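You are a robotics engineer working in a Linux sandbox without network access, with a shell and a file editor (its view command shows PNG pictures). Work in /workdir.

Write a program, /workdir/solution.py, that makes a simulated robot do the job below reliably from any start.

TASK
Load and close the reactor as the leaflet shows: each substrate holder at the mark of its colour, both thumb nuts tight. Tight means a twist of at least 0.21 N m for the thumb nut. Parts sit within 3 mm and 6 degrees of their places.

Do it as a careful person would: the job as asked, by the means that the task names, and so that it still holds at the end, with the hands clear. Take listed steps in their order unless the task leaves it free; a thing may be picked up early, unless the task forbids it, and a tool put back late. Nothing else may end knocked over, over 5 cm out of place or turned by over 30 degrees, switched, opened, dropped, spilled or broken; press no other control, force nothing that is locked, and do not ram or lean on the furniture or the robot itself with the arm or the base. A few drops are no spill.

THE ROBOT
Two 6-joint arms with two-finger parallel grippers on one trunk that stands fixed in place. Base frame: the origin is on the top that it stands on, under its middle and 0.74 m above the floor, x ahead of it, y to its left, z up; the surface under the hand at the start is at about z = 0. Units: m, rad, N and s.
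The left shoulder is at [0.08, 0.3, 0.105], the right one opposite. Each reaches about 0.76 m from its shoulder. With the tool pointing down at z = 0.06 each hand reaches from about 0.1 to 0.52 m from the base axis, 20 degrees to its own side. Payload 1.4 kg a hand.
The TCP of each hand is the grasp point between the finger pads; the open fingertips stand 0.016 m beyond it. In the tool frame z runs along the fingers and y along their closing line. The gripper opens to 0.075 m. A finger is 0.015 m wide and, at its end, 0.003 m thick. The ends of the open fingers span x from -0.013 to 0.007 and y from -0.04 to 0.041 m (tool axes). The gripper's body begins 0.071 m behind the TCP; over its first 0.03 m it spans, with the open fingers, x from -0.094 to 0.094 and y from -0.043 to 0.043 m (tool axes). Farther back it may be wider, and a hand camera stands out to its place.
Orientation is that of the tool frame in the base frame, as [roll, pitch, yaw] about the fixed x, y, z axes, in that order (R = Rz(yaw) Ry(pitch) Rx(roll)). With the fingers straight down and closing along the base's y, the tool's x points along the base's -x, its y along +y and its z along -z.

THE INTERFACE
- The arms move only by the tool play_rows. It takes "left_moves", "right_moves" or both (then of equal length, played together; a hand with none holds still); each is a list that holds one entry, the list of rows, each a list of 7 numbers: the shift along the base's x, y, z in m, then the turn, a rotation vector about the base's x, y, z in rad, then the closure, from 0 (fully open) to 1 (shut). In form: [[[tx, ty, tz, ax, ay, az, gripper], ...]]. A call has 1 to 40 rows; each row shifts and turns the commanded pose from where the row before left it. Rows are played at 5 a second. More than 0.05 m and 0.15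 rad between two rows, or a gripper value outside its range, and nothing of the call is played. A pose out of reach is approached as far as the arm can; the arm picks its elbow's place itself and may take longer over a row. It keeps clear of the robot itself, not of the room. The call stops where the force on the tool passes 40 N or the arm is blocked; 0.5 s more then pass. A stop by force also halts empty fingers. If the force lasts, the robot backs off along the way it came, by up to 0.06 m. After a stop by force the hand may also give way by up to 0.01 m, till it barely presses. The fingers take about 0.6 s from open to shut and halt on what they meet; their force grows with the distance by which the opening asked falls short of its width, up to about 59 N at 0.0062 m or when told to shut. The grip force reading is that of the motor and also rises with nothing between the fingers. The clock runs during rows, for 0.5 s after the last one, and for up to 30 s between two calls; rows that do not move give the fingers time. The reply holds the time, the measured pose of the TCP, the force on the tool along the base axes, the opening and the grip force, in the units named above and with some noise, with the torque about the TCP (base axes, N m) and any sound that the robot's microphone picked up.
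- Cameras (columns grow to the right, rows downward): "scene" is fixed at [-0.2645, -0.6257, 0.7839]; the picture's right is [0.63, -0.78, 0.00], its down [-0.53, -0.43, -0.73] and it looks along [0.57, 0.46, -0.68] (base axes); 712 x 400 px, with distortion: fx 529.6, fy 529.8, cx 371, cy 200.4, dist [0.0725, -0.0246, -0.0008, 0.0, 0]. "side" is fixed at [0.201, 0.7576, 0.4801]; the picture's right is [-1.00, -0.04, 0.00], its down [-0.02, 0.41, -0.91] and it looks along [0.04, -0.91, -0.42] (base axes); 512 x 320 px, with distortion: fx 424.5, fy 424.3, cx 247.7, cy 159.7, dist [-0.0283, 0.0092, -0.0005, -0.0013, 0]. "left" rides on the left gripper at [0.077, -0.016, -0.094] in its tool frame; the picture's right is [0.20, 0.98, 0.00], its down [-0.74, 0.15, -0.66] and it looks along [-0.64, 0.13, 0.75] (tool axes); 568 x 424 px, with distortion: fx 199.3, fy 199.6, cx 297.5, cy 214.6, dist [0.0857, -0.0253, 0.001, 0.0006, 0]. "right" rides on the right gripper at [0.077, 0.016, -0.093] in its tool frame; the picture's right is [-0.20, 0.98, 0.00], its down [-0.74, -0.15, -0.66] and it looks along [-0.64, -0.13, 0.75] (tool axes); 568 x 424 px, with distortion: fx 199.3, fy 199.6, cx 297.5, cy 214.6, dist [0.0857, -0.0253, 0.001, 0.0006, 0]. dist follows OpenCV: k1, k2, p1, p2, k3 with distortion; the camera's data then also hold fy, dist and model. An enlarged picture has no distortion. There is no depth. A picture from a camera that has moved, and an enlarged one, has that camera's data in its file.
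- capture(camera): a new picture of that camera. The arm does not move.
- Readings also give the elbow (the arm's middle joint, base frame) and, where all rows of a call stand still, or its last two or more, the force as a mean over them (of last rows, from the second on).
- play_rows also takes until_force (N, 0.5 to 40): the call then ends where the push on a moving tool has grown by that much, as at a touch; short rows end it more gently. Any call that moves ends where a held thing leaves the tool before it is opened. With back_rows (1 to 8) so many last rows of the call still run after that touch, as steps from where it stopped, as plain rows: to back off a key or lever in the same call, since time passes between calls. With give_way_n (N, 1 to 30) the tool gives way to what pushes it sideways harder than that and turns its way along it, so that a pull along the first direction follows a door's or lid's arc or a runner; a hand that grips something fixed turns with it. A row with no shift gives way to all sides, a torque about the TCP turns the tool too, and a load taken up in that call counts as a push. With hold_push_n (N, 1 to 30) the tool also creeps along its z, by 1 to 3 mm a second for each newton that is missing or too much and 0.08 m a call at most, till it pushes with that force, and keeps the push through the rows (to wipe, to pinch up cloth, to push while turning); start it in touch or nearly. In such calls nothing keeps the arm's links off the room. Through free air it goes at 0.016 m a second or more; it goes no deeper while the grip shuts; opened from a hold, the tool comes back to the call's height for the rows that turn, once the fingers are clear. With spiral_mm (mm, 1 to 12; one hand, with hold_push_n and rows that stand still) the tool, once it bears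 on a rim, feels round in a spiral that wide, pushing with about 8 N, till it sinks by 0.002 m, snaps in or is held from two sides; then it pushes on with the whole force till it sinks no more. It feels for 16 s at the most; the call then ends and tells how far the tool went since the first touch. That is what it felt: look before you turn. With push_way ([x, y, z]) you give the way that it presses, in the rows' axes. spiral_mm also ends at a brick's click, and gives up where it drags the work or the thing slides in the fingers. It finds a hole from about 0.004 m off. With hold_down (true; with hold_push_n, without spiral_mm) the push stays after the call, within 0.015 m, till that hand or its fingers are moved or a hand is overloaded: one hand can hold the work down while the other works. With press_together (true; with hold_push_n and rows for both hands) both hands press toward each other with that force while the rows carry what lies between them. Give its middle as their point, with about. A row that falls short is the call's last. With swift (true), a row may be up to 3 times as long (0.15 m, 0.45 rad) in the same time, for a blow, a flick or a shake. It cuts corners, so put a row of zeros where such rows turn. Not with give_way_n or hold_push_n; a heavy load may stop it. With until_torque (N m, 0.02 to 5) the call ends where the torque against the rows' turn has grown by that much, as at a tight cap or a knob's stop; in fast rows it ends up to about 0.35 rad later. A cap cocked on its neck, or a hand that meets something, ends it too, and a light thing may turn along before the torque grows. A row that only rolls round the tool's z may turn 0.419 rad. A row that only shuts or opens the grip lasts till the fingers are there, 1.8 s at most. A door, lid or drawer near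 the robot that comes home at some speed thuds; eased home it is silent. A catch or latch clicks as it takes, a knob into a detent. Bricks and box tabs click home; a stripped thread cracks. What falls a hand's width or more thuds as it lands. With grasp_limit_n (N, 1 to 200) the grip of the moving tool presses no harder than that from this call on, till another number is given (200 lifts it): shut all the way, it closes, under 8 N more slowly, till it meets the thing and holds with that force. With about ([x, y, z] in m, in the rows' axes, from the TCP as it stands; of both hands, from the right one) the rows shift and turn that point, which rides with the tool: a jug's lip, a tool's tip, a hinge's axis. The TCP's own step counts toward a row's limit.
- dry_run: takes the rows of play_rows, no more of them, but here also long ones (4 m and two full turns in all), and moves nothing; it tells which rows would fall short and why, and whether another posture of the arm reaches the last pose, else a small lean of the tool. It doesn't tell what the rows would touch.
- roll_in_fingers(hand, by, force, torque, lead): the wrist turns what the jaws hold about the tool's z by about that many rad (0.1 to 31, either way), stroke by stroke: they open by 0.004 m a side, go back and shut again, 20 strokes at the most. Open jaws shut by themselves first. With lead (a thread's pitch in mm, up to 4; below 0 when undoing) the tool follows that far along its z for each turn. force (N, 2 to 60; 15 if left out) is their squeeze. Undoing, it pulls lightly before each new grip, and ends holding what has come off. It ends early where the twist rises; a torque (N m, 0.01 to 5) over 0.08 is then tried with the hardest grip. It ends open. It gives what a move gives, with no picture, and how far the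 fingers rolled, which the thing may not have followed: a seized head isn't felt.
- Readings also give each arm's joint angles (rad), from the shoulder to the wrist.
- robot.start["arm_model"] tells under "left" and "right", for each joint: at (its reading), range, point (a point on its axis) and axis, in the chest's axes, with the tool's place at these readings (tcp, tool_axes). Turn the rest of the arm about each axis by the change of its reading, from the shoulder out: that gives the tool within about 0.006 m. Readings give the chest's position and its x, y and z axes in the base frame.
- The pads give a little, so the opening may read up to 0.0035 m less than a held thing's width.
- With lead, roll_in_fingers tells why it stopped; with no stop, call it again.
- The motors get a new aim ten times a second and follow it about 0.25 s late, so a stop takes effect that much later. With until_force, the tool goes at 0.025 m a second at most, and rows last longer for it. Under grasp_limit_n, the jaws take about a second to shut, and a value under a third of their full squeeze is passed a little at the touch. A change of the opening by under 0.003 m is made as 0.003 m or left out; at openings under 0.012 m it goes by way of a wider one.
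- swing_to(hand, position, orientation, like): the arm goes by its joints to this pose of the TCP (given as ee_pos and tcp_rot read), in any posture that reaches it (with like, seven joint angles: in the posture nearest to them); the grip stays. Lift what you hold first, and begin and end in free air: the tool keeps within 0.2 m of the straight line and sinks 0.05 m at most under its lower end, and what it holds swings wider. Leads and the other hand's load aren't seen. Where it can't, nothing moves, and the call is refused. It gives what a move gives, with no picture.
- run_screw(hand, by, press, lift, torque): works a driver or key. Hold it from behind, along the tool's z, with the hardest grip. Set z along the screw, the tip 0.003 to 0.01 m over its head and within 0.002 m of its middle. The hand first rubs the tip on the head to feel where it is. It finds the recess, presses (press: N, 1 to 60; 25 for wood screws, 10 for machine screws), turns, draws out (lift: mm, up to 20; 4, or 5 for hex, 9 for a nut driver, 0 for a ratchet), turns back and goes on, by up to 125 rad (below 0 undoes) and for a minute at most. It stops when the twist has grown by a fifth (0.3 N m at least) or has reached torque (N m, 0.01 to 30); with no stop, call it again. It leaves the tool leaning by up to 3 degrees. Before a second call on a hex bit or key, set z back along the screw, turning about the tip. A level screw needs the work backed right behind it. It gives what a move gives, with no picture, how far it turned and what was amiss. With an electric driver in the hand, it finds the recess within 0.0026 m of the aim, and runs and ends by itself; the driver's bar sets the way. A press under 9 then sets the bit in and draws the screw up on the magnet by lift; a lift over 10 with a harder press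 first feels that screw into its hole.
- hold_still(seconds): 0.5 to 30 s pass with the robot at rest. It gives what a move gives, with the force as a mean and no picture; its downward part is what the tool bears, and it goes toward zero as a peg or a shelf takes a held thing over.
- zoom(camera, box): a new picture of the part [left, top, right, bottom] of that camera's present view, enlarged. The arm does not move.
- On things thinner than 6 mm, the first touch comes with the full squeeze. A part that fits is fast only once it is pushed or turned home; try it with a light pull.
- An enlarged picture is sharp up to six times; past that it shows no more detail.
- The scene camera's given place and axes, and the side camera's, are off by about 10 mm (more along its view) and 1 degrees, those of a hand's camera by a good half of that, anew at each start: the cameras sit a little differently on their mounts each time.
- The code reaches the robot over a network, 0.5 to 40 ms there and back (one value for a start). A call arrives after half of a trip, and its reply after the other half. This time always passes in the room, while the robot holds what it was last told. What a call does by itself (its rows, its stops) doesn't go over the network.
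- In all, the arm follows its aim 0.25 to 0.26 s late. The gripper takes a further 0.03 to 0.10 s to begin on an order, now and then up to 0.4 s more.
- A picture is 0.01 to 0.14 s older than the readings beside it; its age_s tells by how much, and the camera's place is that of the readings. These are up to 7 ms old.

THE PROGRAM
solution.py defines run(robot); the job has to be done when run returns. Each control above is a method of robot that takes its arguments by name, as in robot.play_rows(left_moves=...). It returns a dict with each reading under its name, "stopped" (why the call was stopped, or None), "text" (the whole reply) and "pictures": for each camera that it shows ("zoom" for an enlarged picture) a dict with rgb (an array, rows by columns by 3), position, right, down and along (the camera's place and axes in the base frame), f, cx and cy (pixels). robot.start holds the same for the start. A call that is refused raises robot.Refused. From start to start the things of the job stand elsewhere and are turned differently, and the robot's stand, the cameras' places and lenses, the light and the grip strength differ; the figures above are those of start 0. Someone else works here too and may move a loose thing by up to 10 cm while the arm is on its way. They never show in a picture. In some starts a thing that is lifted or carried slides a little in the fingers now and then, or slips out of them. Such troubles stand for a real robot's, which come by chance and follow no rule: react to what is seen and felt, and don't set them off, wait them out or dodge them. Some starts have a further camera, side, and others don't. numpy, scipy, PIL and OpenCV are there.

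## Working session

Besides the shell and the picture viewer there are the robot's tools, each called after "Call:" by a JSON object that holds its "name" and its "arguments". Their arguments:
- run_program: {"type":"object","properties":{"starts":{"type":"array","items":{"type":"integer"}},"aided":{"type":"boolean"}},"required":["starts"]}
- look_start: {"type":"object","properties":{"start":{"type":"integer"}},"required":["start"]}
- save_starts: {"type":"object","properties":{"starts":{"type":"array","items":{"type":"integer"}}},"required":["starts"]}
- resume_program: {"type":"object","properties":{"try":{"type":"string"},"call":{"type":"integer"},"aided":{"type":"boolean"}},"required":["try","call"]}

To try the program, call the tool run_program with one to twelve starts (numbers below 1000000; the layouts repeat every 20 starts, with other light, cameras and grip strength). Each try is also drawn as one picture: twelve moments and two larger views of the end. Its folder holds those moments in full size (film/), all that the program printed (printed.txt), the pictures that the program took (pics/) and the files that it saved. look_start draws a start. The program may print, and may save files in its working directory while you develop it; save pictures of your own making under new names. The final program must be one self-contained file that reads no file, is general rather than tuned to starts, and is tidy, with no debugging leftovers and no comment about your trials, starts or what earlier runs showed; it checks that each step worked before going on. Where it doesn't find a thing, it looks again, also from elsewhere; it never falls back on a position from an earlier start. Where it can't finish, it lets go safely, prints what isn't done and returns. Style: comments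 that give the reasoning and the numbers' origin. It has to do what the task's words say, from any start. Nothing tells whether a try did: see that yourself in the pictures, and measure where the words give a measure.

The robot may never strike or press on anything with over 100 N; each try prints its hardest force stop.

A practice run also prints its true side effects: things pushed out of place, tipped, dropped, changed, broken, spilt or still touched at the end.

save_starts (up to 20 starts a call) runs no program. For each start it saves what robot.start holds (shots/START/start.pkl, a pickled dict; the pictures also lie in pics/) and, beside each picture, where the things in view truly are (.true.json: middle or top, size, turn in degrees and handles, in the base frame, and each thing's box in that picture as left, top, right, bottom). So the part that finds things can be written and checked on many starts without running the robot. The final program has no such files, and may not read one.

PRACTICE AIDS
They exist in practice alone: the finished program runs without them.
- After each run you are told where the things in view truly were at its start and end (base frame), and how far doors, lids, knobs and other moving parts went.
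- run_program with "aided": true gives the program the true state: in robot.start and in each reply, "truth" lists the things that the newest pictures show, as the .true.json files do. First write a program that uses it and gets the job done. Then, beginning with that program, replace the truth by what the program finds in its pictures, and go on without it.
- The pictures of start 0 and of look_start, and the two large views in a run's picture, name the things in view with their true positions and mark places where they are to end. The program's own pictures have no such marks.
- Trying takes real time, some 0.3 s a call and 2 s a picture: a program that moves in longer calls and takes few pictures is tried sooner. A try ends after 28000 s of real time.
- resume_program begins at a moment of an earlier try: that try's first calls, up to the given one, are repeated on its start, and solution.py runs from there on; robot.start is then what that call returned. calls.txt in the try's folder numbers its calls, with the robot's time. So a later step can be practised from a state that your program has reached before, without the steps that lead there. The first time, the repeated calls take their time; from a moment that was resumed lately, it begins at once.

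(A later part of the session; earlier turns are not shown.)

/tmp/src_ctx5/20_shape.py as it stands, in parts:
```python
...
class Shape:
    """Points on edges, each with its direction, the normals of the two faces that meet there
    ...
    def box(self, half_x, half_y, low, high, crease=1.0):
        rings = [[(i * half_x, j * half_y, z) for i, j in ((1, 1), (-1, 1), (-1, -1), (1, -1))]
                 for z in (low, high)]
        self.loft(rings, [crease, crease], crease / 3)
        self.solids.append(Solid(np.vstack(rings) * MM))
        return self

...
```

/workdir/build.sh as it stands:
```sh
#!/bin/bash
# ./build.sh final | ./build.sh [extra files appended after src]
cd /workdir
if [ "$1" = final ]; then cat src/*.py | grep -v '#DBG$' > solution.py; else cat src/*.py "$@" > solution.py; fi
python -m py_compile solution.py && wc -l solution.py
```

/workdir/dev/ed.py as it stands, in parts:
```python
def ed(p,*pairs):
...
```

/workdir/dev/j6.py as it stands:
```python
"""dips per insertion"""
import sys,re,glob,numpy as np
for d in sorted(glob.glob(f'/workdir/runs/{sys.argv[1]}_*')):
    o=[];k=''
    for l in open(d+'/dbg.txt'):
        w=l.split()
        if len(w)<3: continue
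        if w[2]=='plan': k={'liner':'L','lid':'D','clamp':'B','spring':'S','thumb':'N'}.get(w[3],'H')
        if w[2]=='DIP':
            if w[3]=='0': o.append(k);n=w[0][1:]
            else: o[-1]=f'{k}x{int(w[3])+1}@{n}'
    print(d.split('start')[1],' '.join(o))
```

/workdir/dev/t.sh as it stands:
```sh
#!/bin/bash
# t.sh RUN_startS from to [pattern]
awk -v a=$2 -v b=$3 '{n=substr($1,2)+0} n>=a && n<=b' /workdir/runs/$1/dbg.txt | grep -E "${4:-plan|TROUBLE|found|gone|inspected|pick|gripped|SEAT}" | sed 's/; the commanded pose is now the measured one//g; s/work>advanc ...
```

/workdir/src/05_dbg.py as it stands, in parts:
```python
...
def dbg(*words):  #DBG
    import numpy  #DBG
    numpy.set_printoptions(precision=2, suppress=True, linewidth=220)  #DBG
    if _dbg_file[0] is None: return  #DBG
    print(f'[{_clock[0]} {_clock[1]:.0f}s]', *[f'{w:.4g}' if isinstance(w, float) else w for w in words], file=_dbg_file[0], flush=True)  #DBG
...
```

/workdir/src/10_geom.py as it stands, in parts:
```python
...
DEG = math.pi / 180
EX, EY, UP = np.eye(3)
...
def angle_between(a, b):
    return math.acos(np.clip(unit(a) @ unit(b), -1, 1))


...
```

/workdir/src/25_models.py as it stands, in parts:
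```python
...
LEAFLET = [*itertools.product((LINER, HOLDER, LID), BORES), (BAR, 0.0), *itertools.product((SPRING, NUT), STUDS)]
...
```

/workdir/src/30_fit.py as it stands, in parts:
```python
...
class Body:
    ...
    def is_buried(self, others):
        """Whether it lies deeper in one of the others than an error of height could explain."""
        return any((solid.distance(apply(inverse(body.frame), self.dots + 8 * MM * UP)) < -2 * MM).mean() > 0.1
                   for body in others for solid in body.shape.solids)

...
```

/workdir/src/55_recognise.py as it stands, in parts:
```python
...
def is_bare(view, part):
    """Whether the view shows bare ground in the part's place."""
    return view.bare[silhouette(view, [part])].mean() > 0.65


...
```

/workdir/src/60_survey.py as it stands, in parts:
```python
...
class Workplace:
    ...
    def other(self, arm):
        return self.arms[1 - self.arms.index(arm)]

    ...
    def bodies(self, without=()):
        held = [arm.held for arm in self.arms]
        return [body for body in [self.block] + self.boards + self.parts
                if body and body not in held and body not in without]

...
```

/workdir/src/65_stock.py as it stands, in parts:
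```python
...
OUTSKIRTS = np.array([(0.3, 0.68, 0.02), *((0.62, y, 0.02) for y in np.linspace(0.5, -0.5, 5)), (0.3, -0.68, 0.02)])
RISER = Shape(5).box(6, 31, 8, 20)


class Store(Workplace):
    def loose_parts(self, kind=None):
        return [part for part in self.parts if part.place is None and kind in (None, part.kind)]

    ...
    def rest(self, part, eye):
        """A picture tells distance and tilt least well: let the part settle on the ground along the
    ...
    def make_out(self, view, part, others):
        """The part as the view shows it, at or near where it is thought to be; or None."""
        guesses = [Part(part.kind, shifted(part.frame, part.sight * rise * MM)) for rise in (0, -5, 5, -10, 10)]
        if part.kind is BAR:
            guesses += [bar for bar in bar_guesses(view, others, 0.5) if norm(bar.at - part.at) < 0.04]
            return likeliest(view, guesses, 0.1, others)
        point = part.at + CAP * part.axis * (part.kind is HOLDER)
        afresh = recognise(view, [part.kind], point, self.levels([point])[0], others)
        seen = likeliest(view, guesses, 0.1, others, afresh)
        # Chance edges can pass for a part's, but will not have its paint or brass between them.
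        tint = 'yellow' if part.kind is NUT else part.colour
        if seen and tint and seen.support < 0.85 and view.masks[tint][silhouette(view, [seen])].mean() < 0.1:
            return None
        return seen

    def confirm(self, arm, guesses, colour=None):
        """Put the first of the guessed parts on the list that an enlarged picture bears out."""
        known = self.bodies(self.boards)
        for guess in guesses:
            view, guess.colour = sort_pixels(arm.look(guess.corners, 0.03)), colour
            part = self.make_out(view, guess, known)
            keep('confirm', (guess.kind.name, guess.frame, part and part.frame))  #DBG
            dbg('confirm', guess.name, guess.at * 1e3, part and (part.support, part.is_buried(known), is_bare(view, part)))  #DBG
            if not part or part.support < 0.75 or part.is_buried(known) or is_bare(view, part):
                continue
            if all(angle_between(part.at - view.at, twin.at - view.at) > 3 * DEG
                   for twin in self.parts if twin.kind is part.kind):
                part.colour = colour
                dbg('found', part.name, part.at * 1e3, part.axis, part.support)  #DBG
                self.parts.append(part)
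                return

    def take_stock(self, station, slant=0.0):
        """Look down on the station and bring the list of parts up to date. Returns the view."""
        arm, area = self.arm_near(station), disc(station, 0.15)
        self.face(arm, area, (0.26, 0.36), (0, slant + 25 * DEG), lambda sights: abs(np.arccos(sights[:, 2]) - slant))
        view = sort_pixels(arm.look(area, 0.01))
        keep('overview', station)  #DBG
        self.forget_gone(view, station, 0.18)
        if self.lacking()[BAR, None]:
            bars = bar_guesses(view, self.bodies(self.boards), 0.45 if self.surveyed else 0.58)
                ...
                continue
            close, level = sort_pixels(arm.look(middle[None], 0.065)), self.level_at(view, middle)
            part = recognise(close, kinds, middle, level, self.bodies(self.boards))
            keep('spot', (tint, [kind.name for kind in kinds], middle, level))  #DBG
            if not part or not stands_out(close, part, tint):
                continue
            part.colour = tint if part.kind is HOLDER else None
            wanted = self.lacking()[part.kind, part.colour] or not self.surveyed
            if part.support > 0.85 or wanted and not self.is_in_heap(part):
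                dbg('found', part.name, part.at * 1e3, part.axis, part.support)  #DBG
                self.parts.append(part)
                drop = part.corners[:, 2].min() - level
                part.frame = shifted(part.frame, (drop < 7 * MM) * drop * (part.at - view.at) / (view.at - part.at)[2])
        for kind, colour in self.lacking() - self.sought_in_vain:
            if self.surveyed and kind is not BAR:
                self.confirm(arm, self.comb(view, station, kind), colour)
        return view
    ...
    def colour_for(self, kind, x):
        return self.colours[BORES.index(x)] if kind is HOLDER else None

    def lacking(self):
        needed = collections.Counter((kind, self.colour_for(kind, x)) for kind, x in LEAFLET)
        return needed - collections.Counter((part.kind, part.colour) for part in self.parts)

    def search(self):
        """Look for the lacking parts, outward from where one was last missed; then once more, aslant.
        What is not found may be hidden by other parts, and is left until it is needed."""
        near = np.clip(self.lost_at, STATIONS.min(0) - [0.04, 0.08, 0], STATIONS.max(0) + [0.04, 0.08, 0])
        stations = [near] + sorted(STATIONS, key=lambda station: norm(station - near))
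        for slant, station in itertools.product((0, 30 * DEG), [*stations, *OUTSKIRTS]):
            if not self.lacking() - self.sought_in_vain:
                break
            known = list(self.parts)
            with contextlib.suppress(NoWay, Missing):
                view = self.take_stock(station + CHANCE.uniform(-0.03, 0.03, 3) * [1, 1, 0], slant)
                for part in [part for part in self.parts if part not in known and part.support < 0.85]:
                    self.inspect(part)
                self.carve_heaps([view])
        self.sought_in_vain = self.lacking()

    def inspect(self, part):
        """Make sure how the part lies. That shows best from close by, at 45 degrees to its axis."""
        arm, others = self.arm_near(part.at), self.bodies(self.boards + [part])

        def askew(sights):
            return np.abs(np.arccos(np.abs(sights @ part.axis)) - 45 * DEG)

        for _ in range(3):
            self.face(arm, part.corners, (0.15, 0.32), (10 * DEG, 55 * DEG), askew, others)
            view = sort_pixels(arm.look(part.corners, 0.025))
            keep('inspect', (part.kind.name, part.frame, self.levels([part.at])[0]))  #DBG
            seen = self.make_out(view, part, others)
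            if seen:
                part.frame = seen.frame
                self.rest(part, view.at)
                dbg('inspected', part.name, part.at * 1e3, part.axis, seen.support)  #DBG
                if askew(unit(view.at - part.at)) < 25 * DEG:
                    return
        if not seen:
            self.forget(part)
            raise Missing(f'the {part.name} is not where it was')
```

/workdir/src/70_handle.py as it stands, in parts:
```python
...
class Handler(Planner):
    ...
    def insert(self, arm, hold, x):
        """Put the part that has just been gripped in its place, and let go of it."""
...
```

```bash
cd /workdir; cat src/30_fit.py; sed -n 1,20p src/00_head.py; cat dev/ed.py
```

```text
# ---------------------------------------------------------------------------------------------
# Fitting shapes to the edges in pictures
# ---------------------------------------------------------------------------------------------

class Body:
    """A shape at a pose in the base frame."""

    def __init__(self, shape, frame):
        self.shape, self.frame = shape, frame

    @property
    def at(self):
        return self.frame[:3, 3]

    @property
    def axis(self):
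        return self.frame[:3, 2]

    @property
    def corners(self):
        return apply(self.frame, self.shape.corners)

    @property
    def dots(self):
        """Some sixty points spread over the surface."""
        skin = self.shape.skin
        return apply(self.frame, skin[np.linspace(0, len(skin) - 1, 61).astype(int)])

    def is_buried(self, others):
        """Whether it lies deeper in one of the others than an error of height could explain."""
        return any((solid.distance(apply(inverse(body.frame), self.dots + 8 * MM * UP)) < -2 * MM).mean() > 0.1
                   for body in others for solid in body.shape.solids)

    def hides(self, eye, points, grow):
        back = inverse(self.frame)
        eye, points = apply(back, eye), apply(back, points)
        hidden = np.zeros(len(points), bool)
        for solid in self.shape.solids:
            hidden |= solid.hides(eye, points, grow)
        return hidden

    def edges_in(self, view, others=()):
        """Points, directions (both in the body's axes) and weights of the edges in view."""
        edges = self.shape.edges
        sight = unit(apply(inverse(self.frame), view.at) - edges[:, :3])
        first, second = (sight * edges[:, 6:9]).sum(1), (sight * edges[:, 9:12]).sum(1)
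        # A crease next to a face that is seen edge-on can't be told from the outline.
        weights = np.where(first * second < 0, 1.0, edges[:, 12] * (np.minimum(first, second) > 0.1))
        if self.shape.mouth is not None:  # the floor of a well shows only through its mouth
            radius, floor, mouth = self.shape.mouth
            passing = edges[:, :2] + sight[:, :2] * (mouth - floor) / np.maximum(sight[:, 2:], 1e-3)
            weights[np.isclose(edges[:, 2], floor) & (np.linalg.norm(passing, axis=1) > radius - MM)] = 0
        edges, weights = edges[weights > 0], weights[weights > 0]
        points = apply(self.frame, edges[:, :3])
        shown = view.contains(points)
        for body in [self] * (len(self.shape.solids) > 1) + [other for other in others if other is not self]:
            grow = -0.15 * MM if body is self else 0.7 * MM
            shown[shown] = ~body.hides(view.at, points[shown], grow)
        return edges[shown, :3], edges[shown, 3:6], weights[shown]


class Part(Body):
    def __init__(self, kind, frame, colour=None):
        super().__init__(kind.shape, frame)
        self.kind, self.colour = kind, colour
        self.place = None  # along the block, once it has been put in
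        self.taken_from = frame
        self.sight = UP  # toward where it was last seen from

    @property
    def name(self):
        return f'{self.colour} {self.kind.name}' if self.colour else self.kind.name


def joined(bodies):
    """The bodies as one, with the frame of the first."""
    shape = Shape(bodies[0].shape.spacing)
    for body in bodies:
        into = inverse(bodies[0].frame) @ body.frame
        edges = body.shape.edges.copy()
        edges[:, :12] = (edges[:, :12].reshape(-1, 4, 3) @ into[:3, :3].T).reshape(-1, 12)
        edges[:, :3] += into[:3, 3]
        shape.edges = np.vstack([shape.edges, edges])
        shape.solids += [Solid(apply(into, solid.corners)) for solid in body.shape.solids]
    return Body(shape, bodies[0].frame)


class View:
    """A picture without distortion; frame holds its right, down and along axes and its place."""

    def __init__(self, picture, frame):
        self.rgb = picture['rgb']
        self.focal = picture['f']
        self.centre = np.array([picture['cx'], picture['cy']]) - 0.5  # given from the pixels' corner
        self.size = np.array(self.rgb.shape[1::-1])
        self.frame = frame
        # A lens blurs light, not grey levels: only in light does an edge keep its place.
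        self.light = cv2.GaussianBlur(self.rgb.astype(np.float32) ** 2, (0, 0), 0.8)

    @property
    def at(self):
        return self.frame[:3, 3]

    def project(self, points):
        local = (points - self.at) @ self.frame[:3, :3]
        return self.focal * local[..., :2] / np.maximum(local[..., 2:], MM) + self.centre

    def rays(self, pixels):
        flat = (np.asarray(pixels) - self.centre) / self.focal
        return unit(flat @ self.frame[:3, :2].T + self.frame[:3, 2])

    def on_level(self, pixels, height):
        rays = self.rays(pixels)
        return self.at + rays * (height - self.at[2]) / np.minimum(rays[..., 2:], -1e-3)

    def contains(self, points, border=4):
        pixels = self.project(points)
        return ((pixels > border) & (pixels < self.size - 1 - border)).all(-1)

    def pixels_per_metre(self, point):
        return self.focal / max((point - self.at) @ self.frame[:3, 2], 0.03)

    def sample(self, pixels, image=None):
        return cv2.remap(self.light if image is None else image, pixels.astype(np.float32), None,
                         cv2.INTER_LINEAR, borderMode=cv2.BORDER_REPLICATE)

    def edge_normals(self, points, directions):
        """Pixels of edge points, the edges' normals in the picture, and by how many pixels each
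        edge moves across itself per metre that its point moves."""
        pixels = self.project(points)
        along = unit(self.project(points + 1e-4 * directions) - pixels)
        normals = along[:, ::-1] * [1, -1]
        depth = (points - self.at) @ self.frame[:3, 2]
        rate = np.c_[self.focal * normals, -((pixels - self.centre) * normals).sum(1)]
        return pixels, normals, rate @ self.frame[:3, :3].T / depth[:, None]

    def nearest_edges(self, pixels, normals, reach):
        """Offset of the likeliest edge along each normal, and how distinct it is (0 to 1)."""
        steps = np.arange(-math.ceil(reach) - 2, math.ceil(reach) + 3)
        line = pixels[:, None] + steps[:, None] * normals[:, None]
        aside = 1.5 * (normals[:, ::-1] * [1, -1])[:, None]
        left, middle, right = (self.sample(line + k * aside) for k in (-1, 0, 1))
        profile = (left + middle + right) / 3
        across = np.linalg.norm(profile[:, 2:] - profile[:, :-2], axis=2) / 2
        lengthwise = np.linalg.norm(right - left, axis=2)[:, 2:-2] / 3
        before, here, after = across[:, :-2], across[:, 1:-1], across[:, 2:]
        # Grain gives slopes of about 1 grey level a pixel; an edge that runs askew counts less.
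        slope = (here - 1.5 * lengthwise) / (2 * np.sqrt(profile[:, 2:-2].mean(2) + 25))
        slope = np.maximum(slope - 0.7, 0) * ((here >= before) & (here > after))
        distinct = slope / (slope + 3)
        best = (distinct * np.exp(-0.7 * (steps[2:-2] / reach) ** 2)).argmax(1)
        pick = np.arange(len(pixels)), best
        bend = np.minimum(before[pick] - 2 * here[pick] + after[pick], -1e-6)
        fine = np.clip(0.5 * (before[pick] - after[pick]) / bend, -0.5, 0.5)
        return steps[2:-2][best] + fine, distinct[pick]


def leeway(shift, turn, axes=np.eye(3)):
    """Inverse covariance of a pose from its spreads (one number, or one for each of the axes)."""
    both = np.kron(np.eye(2), axes)
    return both @ np.diag(np.concatenate([np.ones(3) * shift, np.ones(3) * turn]) ** -2.0) @ both.T


def fit(views, bodies, free, reaches, others=()):
    """Move the views and bodies in free ({thing: leeway}) until the bodies' edges lie on those
    in the pictures. Edges are sought within each of the reaches (m) in turn.
    Returns the covariance of each pose that was moved."""
    slot = {thing: slice(6 * i, 6 * i + 6) for i, thing in enumerate(free)}
    expected = {thing: thing.frame for thing in free}
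    scene = list(bodies) + list(others)
    for reach in reaches:
        matches = []
        for view, body in itertools.product(views, bodies):
            points, directions, weights = body.edges_in(view, scene)
            if len(points) < 6:
                continue
            pixels, normals, _ = view.edge_normals(apply(body.frame, points),
                                                   directions @ body.frame[:3, :3].T)
            width = np.clip(reach * view.pixels_per_metre(body.at), 1.5, 60)
            offsets, distinct = view.nearest_edges(pixels, normals, width)
            matches.append((view, body, points, directions, pixels + offsets[:, None] * normals,
                            weights * distinct, width))
        for tighten in (1.0, 0.5, 0.3):
            matrix, vector = np.zeros((6 * len(free),) * 2), np.zeros(6 * len(free))
            for thing, weight in free.items():
                matrix[slot[thing], slot[thing]] = weight
                vector[slot[thing]] = weight @ step_between(thing.frame, expected[thing])
            for view, body, points, directions, found, weights, width in matches:
                points = apply(body.frame, points)
                pixels, normals, rate = view.edge_normals(points, directions @ body.frame[:3, :3].T)
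                misses = ((found - pixels) * normals).sum(1)
                rows = np.zeros((len(points), len(vector)))
                for thing, sign in ((body, 1), (view, -1)):
                    if thing in slot:
                        rows[:, slot[thing]] = sign * np.c_[rate, np.cross(points - thing.at, rate)]
                # Neighbouring points share their errors, so each counts as good to 1.5 pixels only.
                trust = weights / (1 + (misses / (tighten * width)) ** 2) ** 2 / max(1.5, width / 3) ** 2
                matrix += rows.T @ (rows * trust[:, None])
                vector += rows.T @ (misses * trust)
            step = np.linalg.solve(matrix, vector)
            for thing in free:
                thing.frame = moved(thing.frame, step[slot[thing]])
    covariance = np.linalg.inv(matrix)
    return {thing: covariance[slot[thing], slot[thing]] for thing in free}


def support(view, body, others=(), within=0.6 * MM):
    """The share of the body's visible edges that the picture bears out, and their length (mm)."""
    points, directions, weights = body.edges_in(view, others)
    if len(points) < 6:
        return 0.0, 0
    pixels, normals, _ = view.edge_normals(apply(body.frame, points), directions @ body.frame[:3, :3].T)
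    width = max(1.2, within * view.pixels_per_metre(body.at))
    offsets, distinct = view.nearest_edges(pixels, normals, width)
    borne_out = np.minimum(2.5 * distinct, 1) * (np.abs(offsets) < width)
    return float(borne_out @ weights / weights.sum()), weights.sum() * body.shape.spacing


"""Load and close the reactor: liners, substrate holders, lids, clamp bar, spring packs, thumb nuts.

The arms are soft and their readings are off by degrees, while the fits leave about a millimetre.
So everything is measured with the hand cameras, by fitting the parts' known shapes to edges:

1. Each hand looks at the block from many postures, which gives its place and the arm's errors.
2. The table is surveyed for the parts, and for what has to be kept clear of.
3. Each part is inspected, picked up and brought over its place. There the camera shows both the
   block and the part in the fingers, and the part is lined up, lowered and pressed home.
4. The nuts are turned stroke by stroke until the twist shows that they are tight.

Every step is checked. After a mishap the robot frees its hands, looks again and goes on from there.
"""

def ed(p,*pairs):
    p='/workdir/'+p;s=open(p).read()
    for a,b in zip(pairs[::2],pairs[1::2]):
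        if isinstance(a,tuple):
            i=s.index(a[0]);j=s.index(a[1],i) if a[1] else len(s);s=s[:i]+b+s[j:]
        else:
            assert s.count(a)==1,(p,s.count(a),a);s=s.replace(a,b)
    open(p,'w').write(s)
```

```bash
cd /workdir; for d in runs/03[34]_start*; do echo "== $d"; awk '/found/ && !/confirm/' $d/dbg.txt | awk '{s=$NF; if (s<0.85) print}' | cut -c1-140; done
```

```text
== runs/033_start100
== runs/033_start101
[298 557s] found liner [492.61 230.68  15.9 ] [ 0.84 -0.55 -0.02] 0.8294
== runs/033_start103
[73 133s] found blue holder [207.94 199.08  36.48] [ 0. -0.  1.] 0.8332
[76 137s] found green holder [206.18 256.07  37.93] [ 0.   -0.01  1.  ] 0.8096
[107 224s] found clamp bar [ 291.33 -378.33    5.88] [0.17 0.03 0.98] 0.8474
== runs/033_start107
[91 176s] found spring pack [311.98 410.99  13.77] [ 0.99 -0.08  0.09] 0.8333
[122 265s] found spring pack [ 233.27 -184.55   13.77] [-1.   -0.09  0.05] 0.8125
== runs/033_start108
[63 123s] found orange holder [201.36 151.65   7.11] [-1.    0.04  0.02] 0.7419
== runs/033_start110
== runs/033_start111
[87 152s] found orange holder [214.3  123.31  37.09] [ 0. -0.  1.] 0.7511
[94 178s] found blue holder [231.67 179.27  36.85] [ 0.   -0.01  1.  ] 0.8189
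[125 250s] found spring pack [ 184.72 -349.42   12.66] [-0.99 -0.14  0.02] 0.7566
== runs/033_start113
[94 157s] found orange holder [238.3  233.02  37.98] [ 0. -0.  1.] 0.8411
[105 174s] found green holder [229.24 324.45  38.49] [-0.01 -0.    1.  ] 0.7637
[870 1436s] found thumb nut [ 484.56 -122.75   14.48] [0.99 0.01 0.17] 0.779
[983 1710s] found thumb nut [ 486.94 -133.94   12.26] [ 1.   -0.02  0.03] 0.7757
[996 1743s] found thumb nut [ 482.91 -228.76   11.31] [ 1.   -0.02  0.08] 0.7808
[1012 1796s] found thumb nut [ 482.19 -376.27   18.46] [ 0.99 -0.03  0.16] 0.7825
[1035 1858s] found thumb nut [ 482.85 -233.73    9.38] [ 1.   -0.02 -0.01] 0.7774
[1047 1889s] found thumb nut [ 482.13 -237.02   25.79] [ 1.   -0.02  0.07] 0.8041
[1059 1920s] found thumb nut [ 483.17 -252.5    11.94] [ 0.99 -0.02  0.11] 0.7971
[1078 1973s] found thumb nut [ 482.33 -245.45   14.34] [ 0.98 -0.02  0.18] 0.7735
[1091 2003s] found thumb nut [ 482.94 -376.38   24.48] [-1.    0.02 -0.  ] 0.8315
[1107 2050s] found thumb nut [ 482.45 -255.43   16.85] [ 0.99 -0.02  0.15] 0.7976
[1119 2080s] found thumb nut [ 482.4  -392.19   21.28] [-1.    0.02 -0.01] 0.7995
[1133 2111s] found thumb nut [ 476.91 -453.59   19.73] [-0.99  0.02 -0.11] 0.802
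== runs/033_start115
[83 136s] found green holder [240.79 272.68  36.1 ] [ 0. -0.  1.] 0.8238
== runs/033_start116
[66 120s] found liner [275.45 270.25  31.19] [-0.  0. -1.] 0.7249
[73 141s] found green holder [303.65 374.07  10.14] [0.12 0.99 0.07] 0.7156
== runs/033_start117
[82 149s] found liner [503.02 124.86  17.67] [-0.99 -0.16 -0.01] 0.8347
== runs/033_start118
== runs/034_start120
== runs/034_start122
[106 191s] found spring pack [ 290.87 -530.54   12.76] [-0.45 -0.71  0.54] 0.6804
== runs/034_start124
[85 141s] found green holder [236.92 228.86  37.72] [ 0.   -0.01  1.  ] 0.8216
== runs/034_start125
[73 133s] found green holder [250.53 296.95  36.89] [ 0. -0.  1.] 0.82
[103 213s] found spring pack [ 259.95 -355.67    8.19] [-0.54  0.05  0.84] 0.8034
== runs/034_start126
[84 140s] found green holder [202.85 285.64  35.21] [ 0.01 -0.    1.  ] 0.7884
== runs/034_start129
[84 152s] found green holder [204.33 260.77  35.56] [0.01 0.   1.  ] 0.8257
== runs/034_start130
[82 141s] found liner [494.07  97.65  16.87] [-0.99  0.13 -0.03] 0.8432
== runs/034_start132
[67 120s] found green holder [211.77 283.84  37.97] [ 0. -0.  1.] 0.8066
[71 120s] found liner [300.02 189.3   34.26] [ 0.01 -0.   -1.  ] 0.7141
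[100 177s] found spring pack [260.7  564.49   9.98] [ 0.09  0.24 -0.97] 0.6996
[112 238s] found clamp bar [ 363.93 -434.06   13.11] [0.07 0.03 1.  ] 0.8364
== runs/034_start133
[91 168s] found lid [313.7  230.23  17.72] [-0.  0.  1.] 0.8111
[115 234s] found clamp bar [ 487.08 -373.15   29.87] [-0.15  0.19  0.97] 0.7824
== runs/034_start134
== runs/034_start137
[77 132s] found liner [505.   122.98  18.18] [-0.99 -0.15 -0.02] 0.8124
[119 262s] found clamp bar [ 386.7  -495.72   17.71] [0.01 0.04 1.  ] 0.8467
== runs/034_start139
```

```bash
cd /workdir; grep -n "0\.85" src/*.py; python - <<'E'
import sys; sys.path.insert(0,'dev')
from ed import ed
ed('src/30_fit.py',
"""        self.sight = UP  # toward where it was last seen from
""","""        self.sight = UP  # toward where it was last seen from
        self.support, self.evidence = 0.0, 0.0  # how well that picture bore it out
""")
ed('src/65_stock.py',
"""RISER = Shape(5).box(6, 31, 8, 20)
""","""RISER = Shape(5).box(6, 31, 8, 20)
SURE = 0.85  # chance edges, or those of another kind of part, never bear out this share of a part's
""",
"seen.support < 0.85 and view.masks","seen.support < SURE and view.masks",
("""            if not part or part.support < 0.75 or part.is_buried(known)""","""    def take_stock"""),
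"""            if not part or part.support < 0.75 or is_bare(view, part):
                continue
            mistaken = [other for other in self.loose_parts()
                        if other.support < SURE < part.support and part.is_buried([other])]
            twins = [twin for twin in self.parts if twin.kind is part.kind and twin not in mistaken
                     and angle_between(part.at - view.at, twin.at - view.at) < 3 * DEG]
            if not twins and not part.is_buried(self.bodies(self.boards + mistaken)):
                part.colour = colour
                dbg('found', part.name, part.at * 1e3, part.axis, part.support, [other.name for other in mistaken])  #DBG
                self.parts = [other for other in self.parts if other not in mistaken] + [part]
                return

""",
"if part.support > 0.85 or wanted","if part.support > SURE or wanted",
("""    def lacking(self):""","""    def search(self):"""),
"""    def balance(self):
        \"\"\"For each kind and colour, how many more parts are known than the leaflet shows.\"\"\"
        balance = collections.Counter((part.kind, part.colour) for part in self.parts)
        balance.subtract((kind, self.colour_for(kind, x)) for kind, x in LEAFLET)
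        return balance

    def lacking(self):
        return -self.balance()

    def forget_surplus(self):
        \"\"\"A doubtful part that is one too many may be a lacking one, mistaken for another kind.\"\"\"
        for part in sorted(self.loose_parts(), key=lambda part: part.support):
            if part.support < SURE and self.balance()[part.kind, part.colour] > 0:
                dbg('surplus', part.name, part.at * 1e3, part.support)  #DBG
                self.parts.remove(part)

""",
"""            known = list(self.parts)
""","""            self.forget_surplus()
            known = list(self.parts)
""",
"part not in known and part.support < 0.85]","part not in known and part.support < SURE]",
"""                part.frame = seen.frame
                self.rest(part, view.at)""","""                part.frame, part.support = seen.frame, seen.support
                self.rest(part, view.at)""")
E
grep -n "0\.85" src/*.py; ./build.sh; cat runs/034_start132/calls.txt | sed -n 128,140p
```

```text
src/60_survey.py:7:GRID = np.stack(np.meshgrid(np.arange(0, 0.8, CELL), np.arange(-0.85, 0.85, CELL), [0.0], indexing='ij'),
src/65_stock.py:122:        if seen and tint and seen.support < 0.85 and view.masks[tint][silhouette(view, [seen])].mean() < 0.1:
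src/65_stock.py:165:            if part.support > 0.85 or wanted and not self.is_in_heap(part):
src/65_stock.py:200:                for part in [part for part in self.parts if part not in known and part.support < 0.85]:
src/60_survey.py:7:GRID = np.stack(np.meshgrid(np.arange(0, 0.8, CELL), np.arange(-0.85, 0.85, CELL), [0.0], indexing='ij'),
src/65_stock.py:13:SURE = 0.85  # chance edges, or those of another kind of part, never bear out this share of a part's
2493 solution.py
128 259.5 s zoom
129 262.2 s play_rows
130 262.2 s zoom
131 262.3 s zoom
132 263.9 s zoom
133 268.0 s play_rows
134 268.0 s zoom
135 268.1 s zoom
136 271.8 s play_rows
137 271.8 s zoom
138 271.9 s zoom
139 273.0 s zoom
140 274.4 s zoom
```

```bash
cd /workdir; grep -n "TROUBLE" runs/034_start*/dbg.txt | cut -c1-200; python dev/j6.py 034 2>&1 | tail -30
```

```text
runs/034_start122/dbg.txt:157:[173 313s] TROUBLE the liner has been moved work>advance>move_part>pick
runs/034_start122/dbg.txt:940:[721 1103s] TROUBLE the spring pack is not where it was work>advance>move_part>inspect
runs/034_start124/dbg.txt:258:[272 504s] TROUBLE the liner has been moved work>advance>move_part>pick
runs/034_start129/dbg.txt:762:[606 973s] TROUBLE the spring pack is not where it was work>advance>move_part>inspect
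runs/034_start133/dbg.txt:628:[551 987s] TROUBLE the clamp bar is not where it was work>advance>move_part>inspect
runs/034_start133/dbg.txt:741:[647 1178s] TROUBLE the clamp bar is not in its place work>advance>move_part>check_place
runs/034_start133/dbg.txt:751:[659 1198s] TROUBLE the clamp bar is not in its place work>recover>check_place
runs/034_start133/dbg.txt:964:[815 1450s] TROUBLE the spring pack has been moved work>advance>move_part>pick
runs/034_start133/dbg.txt:1212:[1012 1817s] TROUBLE the right arm stopped: stopped in row 8 (right hand): the held thing left the tool; the commanded pose is now the measured one work>advance>move_par
runs/034_start134/dbg.txt:584:[472 768s] TROUBLE the lid has been moved work>advance>move_part>pick
runs/034_start137/dbg.txt:156:[199 398s] TROUBLE the left arm stopped: stopped in row 8 (left hand): the held thing left the tool; the commanded pose is now the measured one work>advance>move_part>set
runs/034_start139/dbg.txt:97:[138 324s] TROUBLE the liner has been moved work>advance>move_part>pick
120 L L L H H H D D D B S S Nx2@788 N
122 L L L H H H D D D Bx3@588 S S N N
124 L L L H H H D D D B S S Nx2@790 N
125 L L L H H H D D D B S S N N
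126 L Lx2@207 Lx2@266 H H H D D D B S S N N
129 L L L H H H D D D B S S N N
130 L L L H H H D D D B S S N N
132 L L L H H H D D
133 L L L H H H D D D B Bx2@703 S S N N
134 L L L H H H D D D Bx2@542 S S N N
137 L L L H H H D D D B S S N Nx5@1000
139 L L L H H H D D D B S S N N
```

```bash
cd /workdir; W=190 dev/t.sh 034_start133 540 720 | head -150
```

```text
[544 973s] SEAT lid 0.852 0.2671 [-0.16 -0.23 0.27 1.32 -0.31 7.78]
[551 987s] TROUBLE the clamp bar is not where it was move_part>inspect
[569 1032s] found clamp bar [ 364.55 -333.14 11.64] [0.1 0.02 1. ] 0.9538
[571 1039s] inspected clamp bar [ 366.89 -337.16 11.64] [-0. -0. 1.] 0.9831
[571 1039s] plan clamp bar right cost 5.185 end 0 lean 0 (([ 0.24, -0.12, 0. ]), ([0., 0., 1.]))
[574 1046s] pick clamp bar 0.6729 [ 1.61 2.55 0.06 0.24 0.01 -4.84]
[576 1049s] pick clamp bar 0.6677 [ 0.44 4.09 0.07 0.02 -0.01 3.79]
[580 1056s] gripped 0.0339 [ 0.01 -0.13 0.6 1.04 0.23 0.32]
[591 1090s] inspected clamp bar [ 239.49 -120.13 3.41] [-0. -0. 1.] 0.8462
[591 1090s] plan clamp bar left cost 0.9106 end 0 lean -10 None
[595 1103s] pick clamp bar 0.8317 [ 1.08 0.95 -0.37 -0.33 -0.62 9.36]
[597 1106s] pick clamp bar 0.9402 [ 0.36 -0.59 0.73 -2.05 -3.65 -2.89]
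[600 1110s] gripped 0.0336 [ 0.16 0.55 -0.64 -2.26 -0.28 -1.46]
[640 1162s] SEAT clamp bar 0.5 inf [ 45.84 -32.17 -15.53 1.32 -0.31 7.78]
[644 1171s] SEAT clamp bar 0.5 inf [ 45.84 -32.17 -15.53 1.32 -0.31 7.78]
[647 1178s] SEAT clamp bar 0.5 inf [ 45.84 -32.17 -15.53 1.32 -0.31 7.78]
[647 1178s] TROUBLE the clamp bar is not in its place move_part>check_place
[653 1184s] SEAT clamp bar 0.5 inf [ 45.84 -32.17 -15.53 1.32 -0.31 7.78]
[656 1191s] SEAT clamp bar 0.5 inf [ 45.84 -32.17 -15.53 1.32 -0.31 7.78]
[659 1198s] SEAT clamp bar 0.5 inf [ 45.84 -32.17 -15.53 1.32 -0.31 7.78]
[659 1198s] TROUBLE the clamp bar is not in its place work>recover>check_place
[676 1242s] found clamp bar [ 225.59 -119.88 1.35] [ 0.03 -0.01 1. ] 0.9336
[679 1250s] inspected clamp bar [ 222.11 -119.41 3.35] [-0. -0. 1.] 0.9241
[679 1250s] plan clamp bar left cost 0.8566 end 0 lean -10 None
[683 1262s] pick clamp bar 0.8649 [ 4.32 1.47 -0.76 -0.1 -0.18 11.42]
[686 1266s] pick clamp bar 0.9619 [ 0.44 1.25 1.31 -2.44 -3.83 6.96]
[688 1269s] gripped 0.0336 [-1.26 -0.07 -0.29 0.74 -2.21 2.32]
```

```bash
cd /workdir; cat src/70_handle.py
```

```text
# ---------------------------------------------------------------------------------------------
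# Picking up and putting down
# ---------------------------------------------------------------------------------------------

class Handler(Planner):
    def over(self, room, tool, least):
        """Joint angles above the pose, high enough to travel from, or else as clear as can be."""
        postures = [room.arm.within_reach(shifted(tool, UP * least))]
        with contextlib.suppress(Trouble):
            for height in np.arange(least + 0.01, 0.2, 0.01):
                postures.append(room.arm.within_reach(shifted(tool, UP * height)))
        return postures[np.minimum(room.arm_gap(np.array(postures)), 0.012).argmax()]

    def rise(self, arm, least=0.03):
        arm.glide(arm.tool_at(self.over(self.room(arm), arm.tool, least)), 8 * MM)

    def approach(self, arm, tool, opening):
        """Bring the empty hand over the pose."""
        self.park(self.other(arm))
        room = self.room(arm)
        arm.closure = 1 - opening / FULL_OPENING
        room.go_to_first([self.over(room, tool, 0.04)])

    def pick(self, arm, part, hold, opening):
        """Come down on the part in two stages, looking before each, and grip it."""
        kind, tool = part.kind, part.frame @ hold
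        deeper = 1.5 * MM * min(sum(norm((tool - failed)[:3, 3]) < 0.02 for failed in self.failed_picks), 2)
        self.failed_picks.append(tool)
        self.approach(arm, part.frame @ hold, opening)
        for gone in self.forget_gone(sort_pixels(arm.look(part.corners, 0.09)), part.at, 0.1):
            raise Trouble(f'the {gone.name} has been moved')
        fingers = apply(part.frame @ hold, hand_shape(opening).corners)
        height = part.corners[:, 2].max() - fingers[:, 2].min() + 5 * MM
        for doubt, above, tolerance in ((8 * MM, height, 2.5 * MM), (2 * MM, 0.0, 1.5 * MM)):
            view, before = arm.look(part.corners, 0.02), part.frame
            share = refit([view], part, leeway([doubt, doubt, 1 * MM], [0.005, 0.005, 0.02]), 5 * MM,
                          [view.hand] + self.bodies([part]), good=0.9)
            dbg('pick', part.name, share, step_between(before, part.frame) * 1e3)  #DBG
            keep('pick', (kind.name, part.frame))  #DBG
            if share < 0.55:
                raise Trouble(f'the {part.name} does not lie as it did')
            tool = part.frame @ hold @ pose(at=UP * deeper)
            between_fingers = UP - tool[2, 1] * tool[:3, 1]
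            arm.settle(shifted(tool, between_fingers * above / between_fingers[2]), tolerance)
        arm.set_fingers(0)
        if not kind.fills(arm.opening):
            arm.set_fingers(opening)
            raise Trouble(f'the fingers have missed the {part.name}')
        self.failed_picks.pop()
        # The pads centre the part between them and turn it square.
        grip = inverse(arm.tool) @ part.frame
        dbg('gripped', arm.opening, step_between(inverse(hold), grip) * 1e3)  #DBG
        arm.grip = pose(turn_onto((grip @ hold)[:3, 1], EY) @ grip[:3, :3], grip[:3, 3] * [1, 0, 1])
        arm.held, part.taken_from = part, part.frame

    def let_go(self, arm, room):
        part, arm.held = arm.held, None
        part.frame = arm.tool @ arm.grip
        arm.set_fingers(part.kind.width + room)
        self.rise(arm)

    def set_down(self, arm, frame):
        """Carry the held part to the frame and leave it there."""
        part, room = arm.held, self.room(arm)
        tool = self.landing(arm, frame)
        self.rise(arm)
        room.go_to_first([self.over(room, tool, 0.03)])
        with contextlib.suppress(Trouble):
            self.see_grip(arm, arm.look(apply(arm.tool @ arm.grip, part.shape.corners), 0.015), anew=True)
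        tool = self.landing(arm, frame)
        arm.settle(shifted(tool, 8 * MM * UP), 3 * MM)
        arm.glide(shifted(tool, -2.5 * MM * UP), 3 * MM, in_touch=True)
        arm.relax()
        self.let_go(arm, ROOM_TO_PICK)
        part.frame = pose(frame[:3, :3], np.append(part.at[:2], frame[2, 3]))

    def take_bearings(self, arm, points):
        """Correct the hand's pose by where the block shows, with the parts that sit snugly in it.
        Returns a close view of the points."""
        snug = [part for part in self.parts if part.place is not None and part.kind not in (HOLDER, NUT)]
        block = joined([self.block] + snug)
        wide, close = arm.look(block.corners, 0.01), arm.look(points, 0.012)
        others = [each.hand() for each in self.arms] + self.bodies([self.block] + snug)
        others += [Body(each.held.shape, each.tool @ each.grip) for each in self.arms if each.held]
        fresh = np.array_equal(arm.drift, np.eye(4))
        share = refit([wide, close], block, leeway(4 * MM, 0.015), 5 * MM, others, good=0.9 if fresh else 0.75)
        dbg('bearings', arm.name, share, step_between(self.block.frame, block.frame) * 1e3)  #DBG
        if share < 0.5:
            raise Trouble('the block is not where it was')
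        correction = self.block.frame @ inverse(block.frame)
        arm.drift = correction @ arm.drift
        for thing in (close, close.hand):
            thing.frame = correction @ thing.frame
        close.correction = correction  #DBG
        return close

    def see_grip(self, arm, view, anew):
        """Find how the part sits in the fingers: it can pivot about their closing line, and slide."""
        part, tool = arm.held, view.hand.frame
        expected, others = tool @ arm.grip, [view.hand] + self.bodies()
        pads = tool @ pose(at=(0, 0, FINGERTIP - part.kind.bite / 2))
        loose = leeway([3 * MM, 0.5 * MM, 2 * MM], [0.01, 0.1, 0.02], tool[:3, :3])
        # One picture tells distance poorly, so once that is known it is left alone if possible.
        line = np.append(unit(expected[:3, 3] - view.at), [0, 0, 0])
        searches = [(loose + np.outer(line, line) / (0.2 * MM) ** 2, (-1, 0, 1), [(0, 0)]),
                    (loose, (-7, -5, -3, -2, -1, 0, 1, 2, 3, 5, 7), [(0, 0), (0, 2), (0, 4), (0, 7), (-2, 0), (2, 0), (-4, 0), (4, 0)])]
        best = (-1.0, None)
        for weight, pivots, slides in searches[anew:]:
            for pivot, (aside, out) in itertools.product(pivots, slides):
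                part.frame = pads @ pose(rot(EY * 0.035 * pivot), (aside * MM, 0, out * MM)) @ inverse(pads) @ expected
                fit([view], [part], {part: weight}, COARSE_TO_FINE[-3:], others)
                step = step_between(expected, part.frame)
                # Rims lie close together and are easily mixed up: in doubt the part has not moved.
                score = support(view, part, others, 0.3 * MM)[0] - min(norm(step[3:]) + 10 * norm(step[:3]), 0.1)
                best = max(best, (score, part.frame), key=lambda found: found[0])
            if best[0] > 0.65:
                break
        dbg('grip', best[0], step_between(arm.grip, inverse(tool) @ best[1]) * 1e3)  #DBG
        if best[0] < 0.3:
            raise Trouble(f'it does not show how the {part.name} is held')
        part.frame = best[1]
        arm.grip = inverse(tool) @ part.frame

    def call_watcher(self, arm):
        """Have the other hand look at the held part from the side, if it can get there."""
        watcher, corners = self.other(arm), apply(arm.tool @ arm.grip, arm.held.shape.corners)
        unsure = (self.block.frame[:3, 0] if arm.held.kind is BAR
                  else unit((arm.tool @ arm.mount)[:3, 3] - corners.mean(0)))
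        for slants in ((45 * DEG, 75 * DEG), (30 * DEG, 60 * DEG)):
            with contextlib.suppress(NoWay):
                self.face(watcher, corners, (0.2, 0.38), slants, lambda sights: 0.7 * (sights @ unsure) ** 2, [arm.hand()])
                self.take_bearings(watcher, corners - 0.02 * UP)
                return

    def ask_watcher(self, arm):
        """Correct the hand's pose by where the other hand sees the held part: above all along the
        line of sight of its own camera, and for the bar in every way."""
        part, before = arm.held, arm.held.frame
        view = self.other(arm).look(part.corners, 0.02)
        own_sight = turn_onto(UP, (arm.tool @ arm.mount)[:3, 3] - part.at)
        loose = leeway(4 * MM, 0.02) if part.kind is BAR else leeway([1 * MM, 1 * MM, 3 * MM], 0.005, own_sight)
        share = refit([view], part, loose, 5 * MM if part.kind is BAR else 2 * MM,
                      [view.hand, arm.hand()] + self.bodies(), good=0.9, across=view.frame[:3, :3])
        dbg('watch', share, step_between(before, part.frame) * 1e3, 'from', unit(view.at - part.at), norm(view.at - part.at))  #DBG
        keep('watch', (part.kind.name, part.frame, self.block.frame, arm.hand().frame, before))  #DBG
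        if share > 0.55:
            arm.drift = part.frame @ inverse(before) @ arm.drift
        return share > 0.55

    def sight(self, arm, anew=False):
        """See where the hand is over the block, and how the part sits in the fingers."""
        kind, corners = arm.held.kind, apply(arm.tool @ arm.grip, arm.held.shape.corners)
        # The bar hides the block from the hand that holds it.
        view = arm.look(corners, 0.012) if kind is BAR else self.take_bearings(arm, np.vstack([corners, corners - 0.02 * UP]))
        self.see_grip(arm, view, anew)
        if kind is not BAR: keep('sight', (kind.name, inverse(view.correction) @ arm.held.frame, inverse(view.correction) @ self.block.frame))  #DBG
        for _ in range(3):
            if self.other(arm).parked or self.ask_watcher(arm):
                return
            self.call_watcher(arm)
            arm.held.frame = arm.tool @ arm.grip
        self.park(self.other(arm))

    def bring(self, arm, hold, x):
        """Bring the held part to just over its place."""
        self.park(self.other(arm))
        kind, room = arm.held.kind, self.room(arm)
        tools, costs = seating_costs(room, kind, self.seat(kind, x), hold)
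        if costs.min() == math.inf:
            raise Trouble(f'the {arm.held.name} cannot be put in as it is held')
        tool, depth = tools[costs.argmin()], kind.entry - kind.seat
        self.rise(arm)
        room.go_to_first([self.over(room, tool, depth + 0.02)])
        arm.glide(shifted(tool, UP * (depth + 10 * MM)))
        self.sight(arm, anew=True)

    def misalignment(self, arm, x):
        """The middle of the held part's underside, and the step that would take it to where it
        begins to enter."""
        part, block = arm.held, self.block
        part.frame = arm.tool @ arm.grip
        axis = part.axis * np.sign(part.axis[2])
        foot = part.at - part.kind.half * axis
        if part.kind is BAR:
            turn = min((step_between(part.frame, frame)[3:] for frame in around(block.frame, BAR)), key=norm)
        else:
            turn = rotvec(turn_onto(axis, block.axis))
        miss = np.append(apply(block.frame, (x, 0, part.kind.entry)) - foot, turn)
        dbg(' miss', miss * 1e3, [(t['centre'], t['tilt']) for t in self.robot.last.get('truth') or [] if 'centre' in t and norm(t['centre'] - part.at) < 0.012])  #DBG
        return foot, miss

    def depth(self, kind, miss):
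        """How far a part has entered; of the bar, the end that is behind."""
        return miss[2] - (kind is BAR) * STUDS[1] * abs(miss[3:] @ self.block.frame[:3, 1])

    def line_up(self, arm, x, aim):
        """Hover about 6 mm up, so that a dip would land the part at aim from its place."""
        for tolerance in np.linspace(0.5, 1.2, 16) * MM:
            foot, miss = self.misalignment(arm, x)
            height, way = -miss[2], arm.dip_way(foot)
            landing = miss + aim - height * way
            off = norm(landing[:2]) + abs(landing[5]) * STUDS[1]
            if not 3 * MM < height < 10 * MM or off > 4 * MM or norm(landing[3:5]) > 0.03:
                arm.shift(foot, miss + aim - 6 * MM * way)
                self.sight(arm)
            elif off > tolerance:
                dbg('NUDGE', landing * 1e3)  #DBG
                arm.nudge(foot, landing, arm.held.kind is BAR)
            else:
                break

    def press_home(self, arm, x):
        """Lower the part; wherever it sticks, work it to and fro and push a little harder.
        Tells whether it got past the rim."""
        kind, push, before, step = arm.held.kind, 0, 0.0, 7 * MM
        limit = {LINER: 25, LID: 25, BAR: 3}.get(kind, 5)  # only liners and lids are push fits
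        for _ in range(20):
            self.sight(arm)
            foot, miss = self.misalignment(arm, x)
            depth, left = self.depth(kind, miss), kind.entry - kind.seat - miss[2]
            stuck = depth - before < 0.6 * step
            if left < 3 * MM and push >= min(limit, 10) and depth - before < 1.5 * MM:
                break
            if stuck and depth < 3 * MM and (push >= min(limit, 10) or norm(miss[:2]) > 1.8 * MM):
                return False
            if left < -4 * MM or depth - before < 1 * MM and push >= limit:
                break
            push = min(push + 5 * (stuck or left < 3 * MM and push < 10), limit)
            dbg('PUSH', push)  #DBG
            before, step = depth, np.clip(left, 2 * MM, 8 * MM if push else 14 * MM)
            miss[:2] *= depth < 5 * MM or not (push or kind is BAR)  # from then on the bore or stud guides it
            miss[2] = -step if depth > 3 * MM else -4 * MM
            if not push:
                arm.shift(foot, miss, in_touch=True)
            elif kind is BAR:
                arm.wiggle(foot, miss, push, sway=3 * MM if depth < 3 * MM else 1 * MM)
            else:
                arm.wiggle(foot, miss, push, twist=0.15)
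        arm.relax()
        self.sight(arm)
        return depth > 3 * MM

    def start_thread(self, arm, x):
        """Press the nut lightly onto the stud's tip, where it centres itself, and turn it so that
        the thread catches. Tells whether it got there."""
        for depth in (0.8 * MM, 0, -1 * MM):  # once it has been pressed, the height seen matters less
            self.sight(arm)
            foot, miss = self.misalignment(arm, x)
            if norm(miss[:2]) > 2.2 * MM:
                break
            on_tip = miss[2] > depth and norm(miss[:2]) < 1.3 * MM
            miss[2], miss[5] = min(miss[2] - 2 * MM, 0), -NUT.turns[1] * on_tip
            arm.shift(foot, miss, push=3)
            if on_tip:
                return self.centre_on_tip(arm, x)
        return False

    def centre_on_tip(self, arm, x):
        """A nut that has not caught can wander as it is turned, and from over 2 mm off the stud's
        middle it topples when it is let go. Tells whether it is safely within that."""
        for allowed in np.array([1.4, 1.5, 1.7, 2.0]) * MM:
            arm.relax()
            self.sight(arm)
            foot, miss = self.misalignment(arm, x)
            if not allowed < norm(miss[:2]) < 4 * MM:
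                return norm(miss[:2]) <= allowed
            arm.shift(foot, miss * [1, 1, 0, 0, 0, 0], push=3)
        return False

    def dip_in(self, arm, x):
        """Line the held part up and dip it in. If it lands on the rim, lift it and aim a little aside.
        The other hand watches from then on, and from the start at the studs, which are hard to see."""
        kind, aim = arm.held.kind, np.zeros(6)
        for attempt in range(7):
            if attempt in (2, 4) or attempt == 0 and kind.entry == STUD_TOP:
                self.call_watcher(arm)
                self.sight(arm)
            self.line_up(arm, x, aim)
            foot, miss = self.misalignment(arm, x)
            above = arm.tool
            dbg('DIP', attempt)  #DBG
            arm.dip(foot, -miss[2], 4 * MM if kind is NUT else 7 * MM)
            if self.start_thread(arm, x) if kind is NUT else self.press_home(arm, x):
                return
            arm.glide(above, in_touch=True)
            self.sight(arm)
            aim[:3] = 0.6 * MM * math.sqrt(attempt) * rot(UP * 2.4 * attempt)[0]  # a sunflower spiral
        raise Trouble(f'the {arm.held.name} does not go in')

    def is_partly_in(self, arm, x):
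        miss = self.misalignment(arm, x)[1]
        return norm(miss[:2]) < 5 * MM and self.depth(arm.held.kind, miss) > 3 * MM and norm(miss[3:]) < 10 * DEG

    def insert(self, arm, hold, x):
        """Put the part that has just been gripped in its place, and let go of it."""
        if self.is_partly_in(arm, x):
            self.press_home(arm, x)
        else:
            self.bring(arm, hold, x)
            slid = step_between(inverse(hold), arm.grip)
            if norm(slid[:3]) > 6 * MM or norm(slid[3:]) > 6 * DEG:
                self.bring(arm, inverse(arm.grip), x)
            self.dip_in(arm, x)
        self.let_go(arm, ROOM_TO_PICK if arm.held.kind is NUT else ROOM_TO_LET_GO)

    def height_on_axis(self, view, part, seat, expected):
        """The height of the part's underside if the view shows it on the vertical through its seat."""
        kind, others, best = part.kind, [arm.hand() for arm in self.arms] + self.bodies([part]), (0.5, math.inf)
        heights = np.arange(min(kind.seat, NUT_DOWN), kind.entry + MM, 1.5 * MM)
        for height, turn in itertools.product([expected, *heights], (0, 10, 20) if kind is NUT else (0,)):
            guess = Part(kind, seat @ pose(rot(UP * turn * DEG), UP * (height - kind.seat)))
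            fit([view], [guess], {guess: leeway([0.3 * MM, 0.3 * MM, 2 * MM], [0.01, 0.01, 0.1])},
                COARSE_TO_FINE[-4:], others)
            share, length = support(view, guess, others)
            seen = guess.at[2] - kind.half
            score = share * min(length / 25, 1) - min(20 * abs(seen - expected), 0.1)
            if score > best[0]: self.seat_guess = guess.frame  #DBG
            best = max(best, (score, seen))
        dbg('SEAT', part.name, best[0], (best[1] - expected) * 1e3, step_between(seat, getattr(self, 'seat_guess', seat)) * 1e3)  #DBG
        keep('seat', (kind.name, inverse(view.correction) @ getattr(self, 'seat_guess', seat), inverse(view.correction) @ self.block.frame))  #DBG
        return best[1]

    def check_place(self, arm, part, x, expected):
        """See whether the part is at x with its underside at the expected height; in doubt, also
        from elsewhere. One that stands proud of its seat still counts as loose."""
        kind, seat, seen = part.kind, self.seat(part.kind, x), []
        corners = apply(seat, kind.shape.corners)
        span = np.vstack([corners, corners + UP * (kind.entry - kind.seat)])
        span = span[span[:, 2] > BLOCK_TOP]
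        part.frame = shifted(seat, UP * (expected - kind.seat))
        arm = arm if self.other(arm).parked else self.other(arm)  # a watching hand sees it better
        while len(seen) < 3 and all(abs(height - expected) > 2.5 * MM for height in seen):
            if seen:
                last = unit((arm.tool @ arm.mount)[:3, 3] - part.at)
                self.face(arm, span, (0.17, 0.3), (25 * DEG, 55 * DEG), lambda sights: sights @ last,
                          self.bodies([part, self.block]))
            seen.append(self.height_on_axis(self.take_bearings(arm, span), part, seat, expected))
        height = expected if abs(seen[-1] - expected) <= 2.5 * MM else np.median(seen)
        if height == math.inf:
            self.forget(part)
            raise Trouble(f'the {part.name} is not in its place')
        part.frame = shifted(seat, UP * (height - kind.seat))
        part.place = x if height <= kind.seat else None
```

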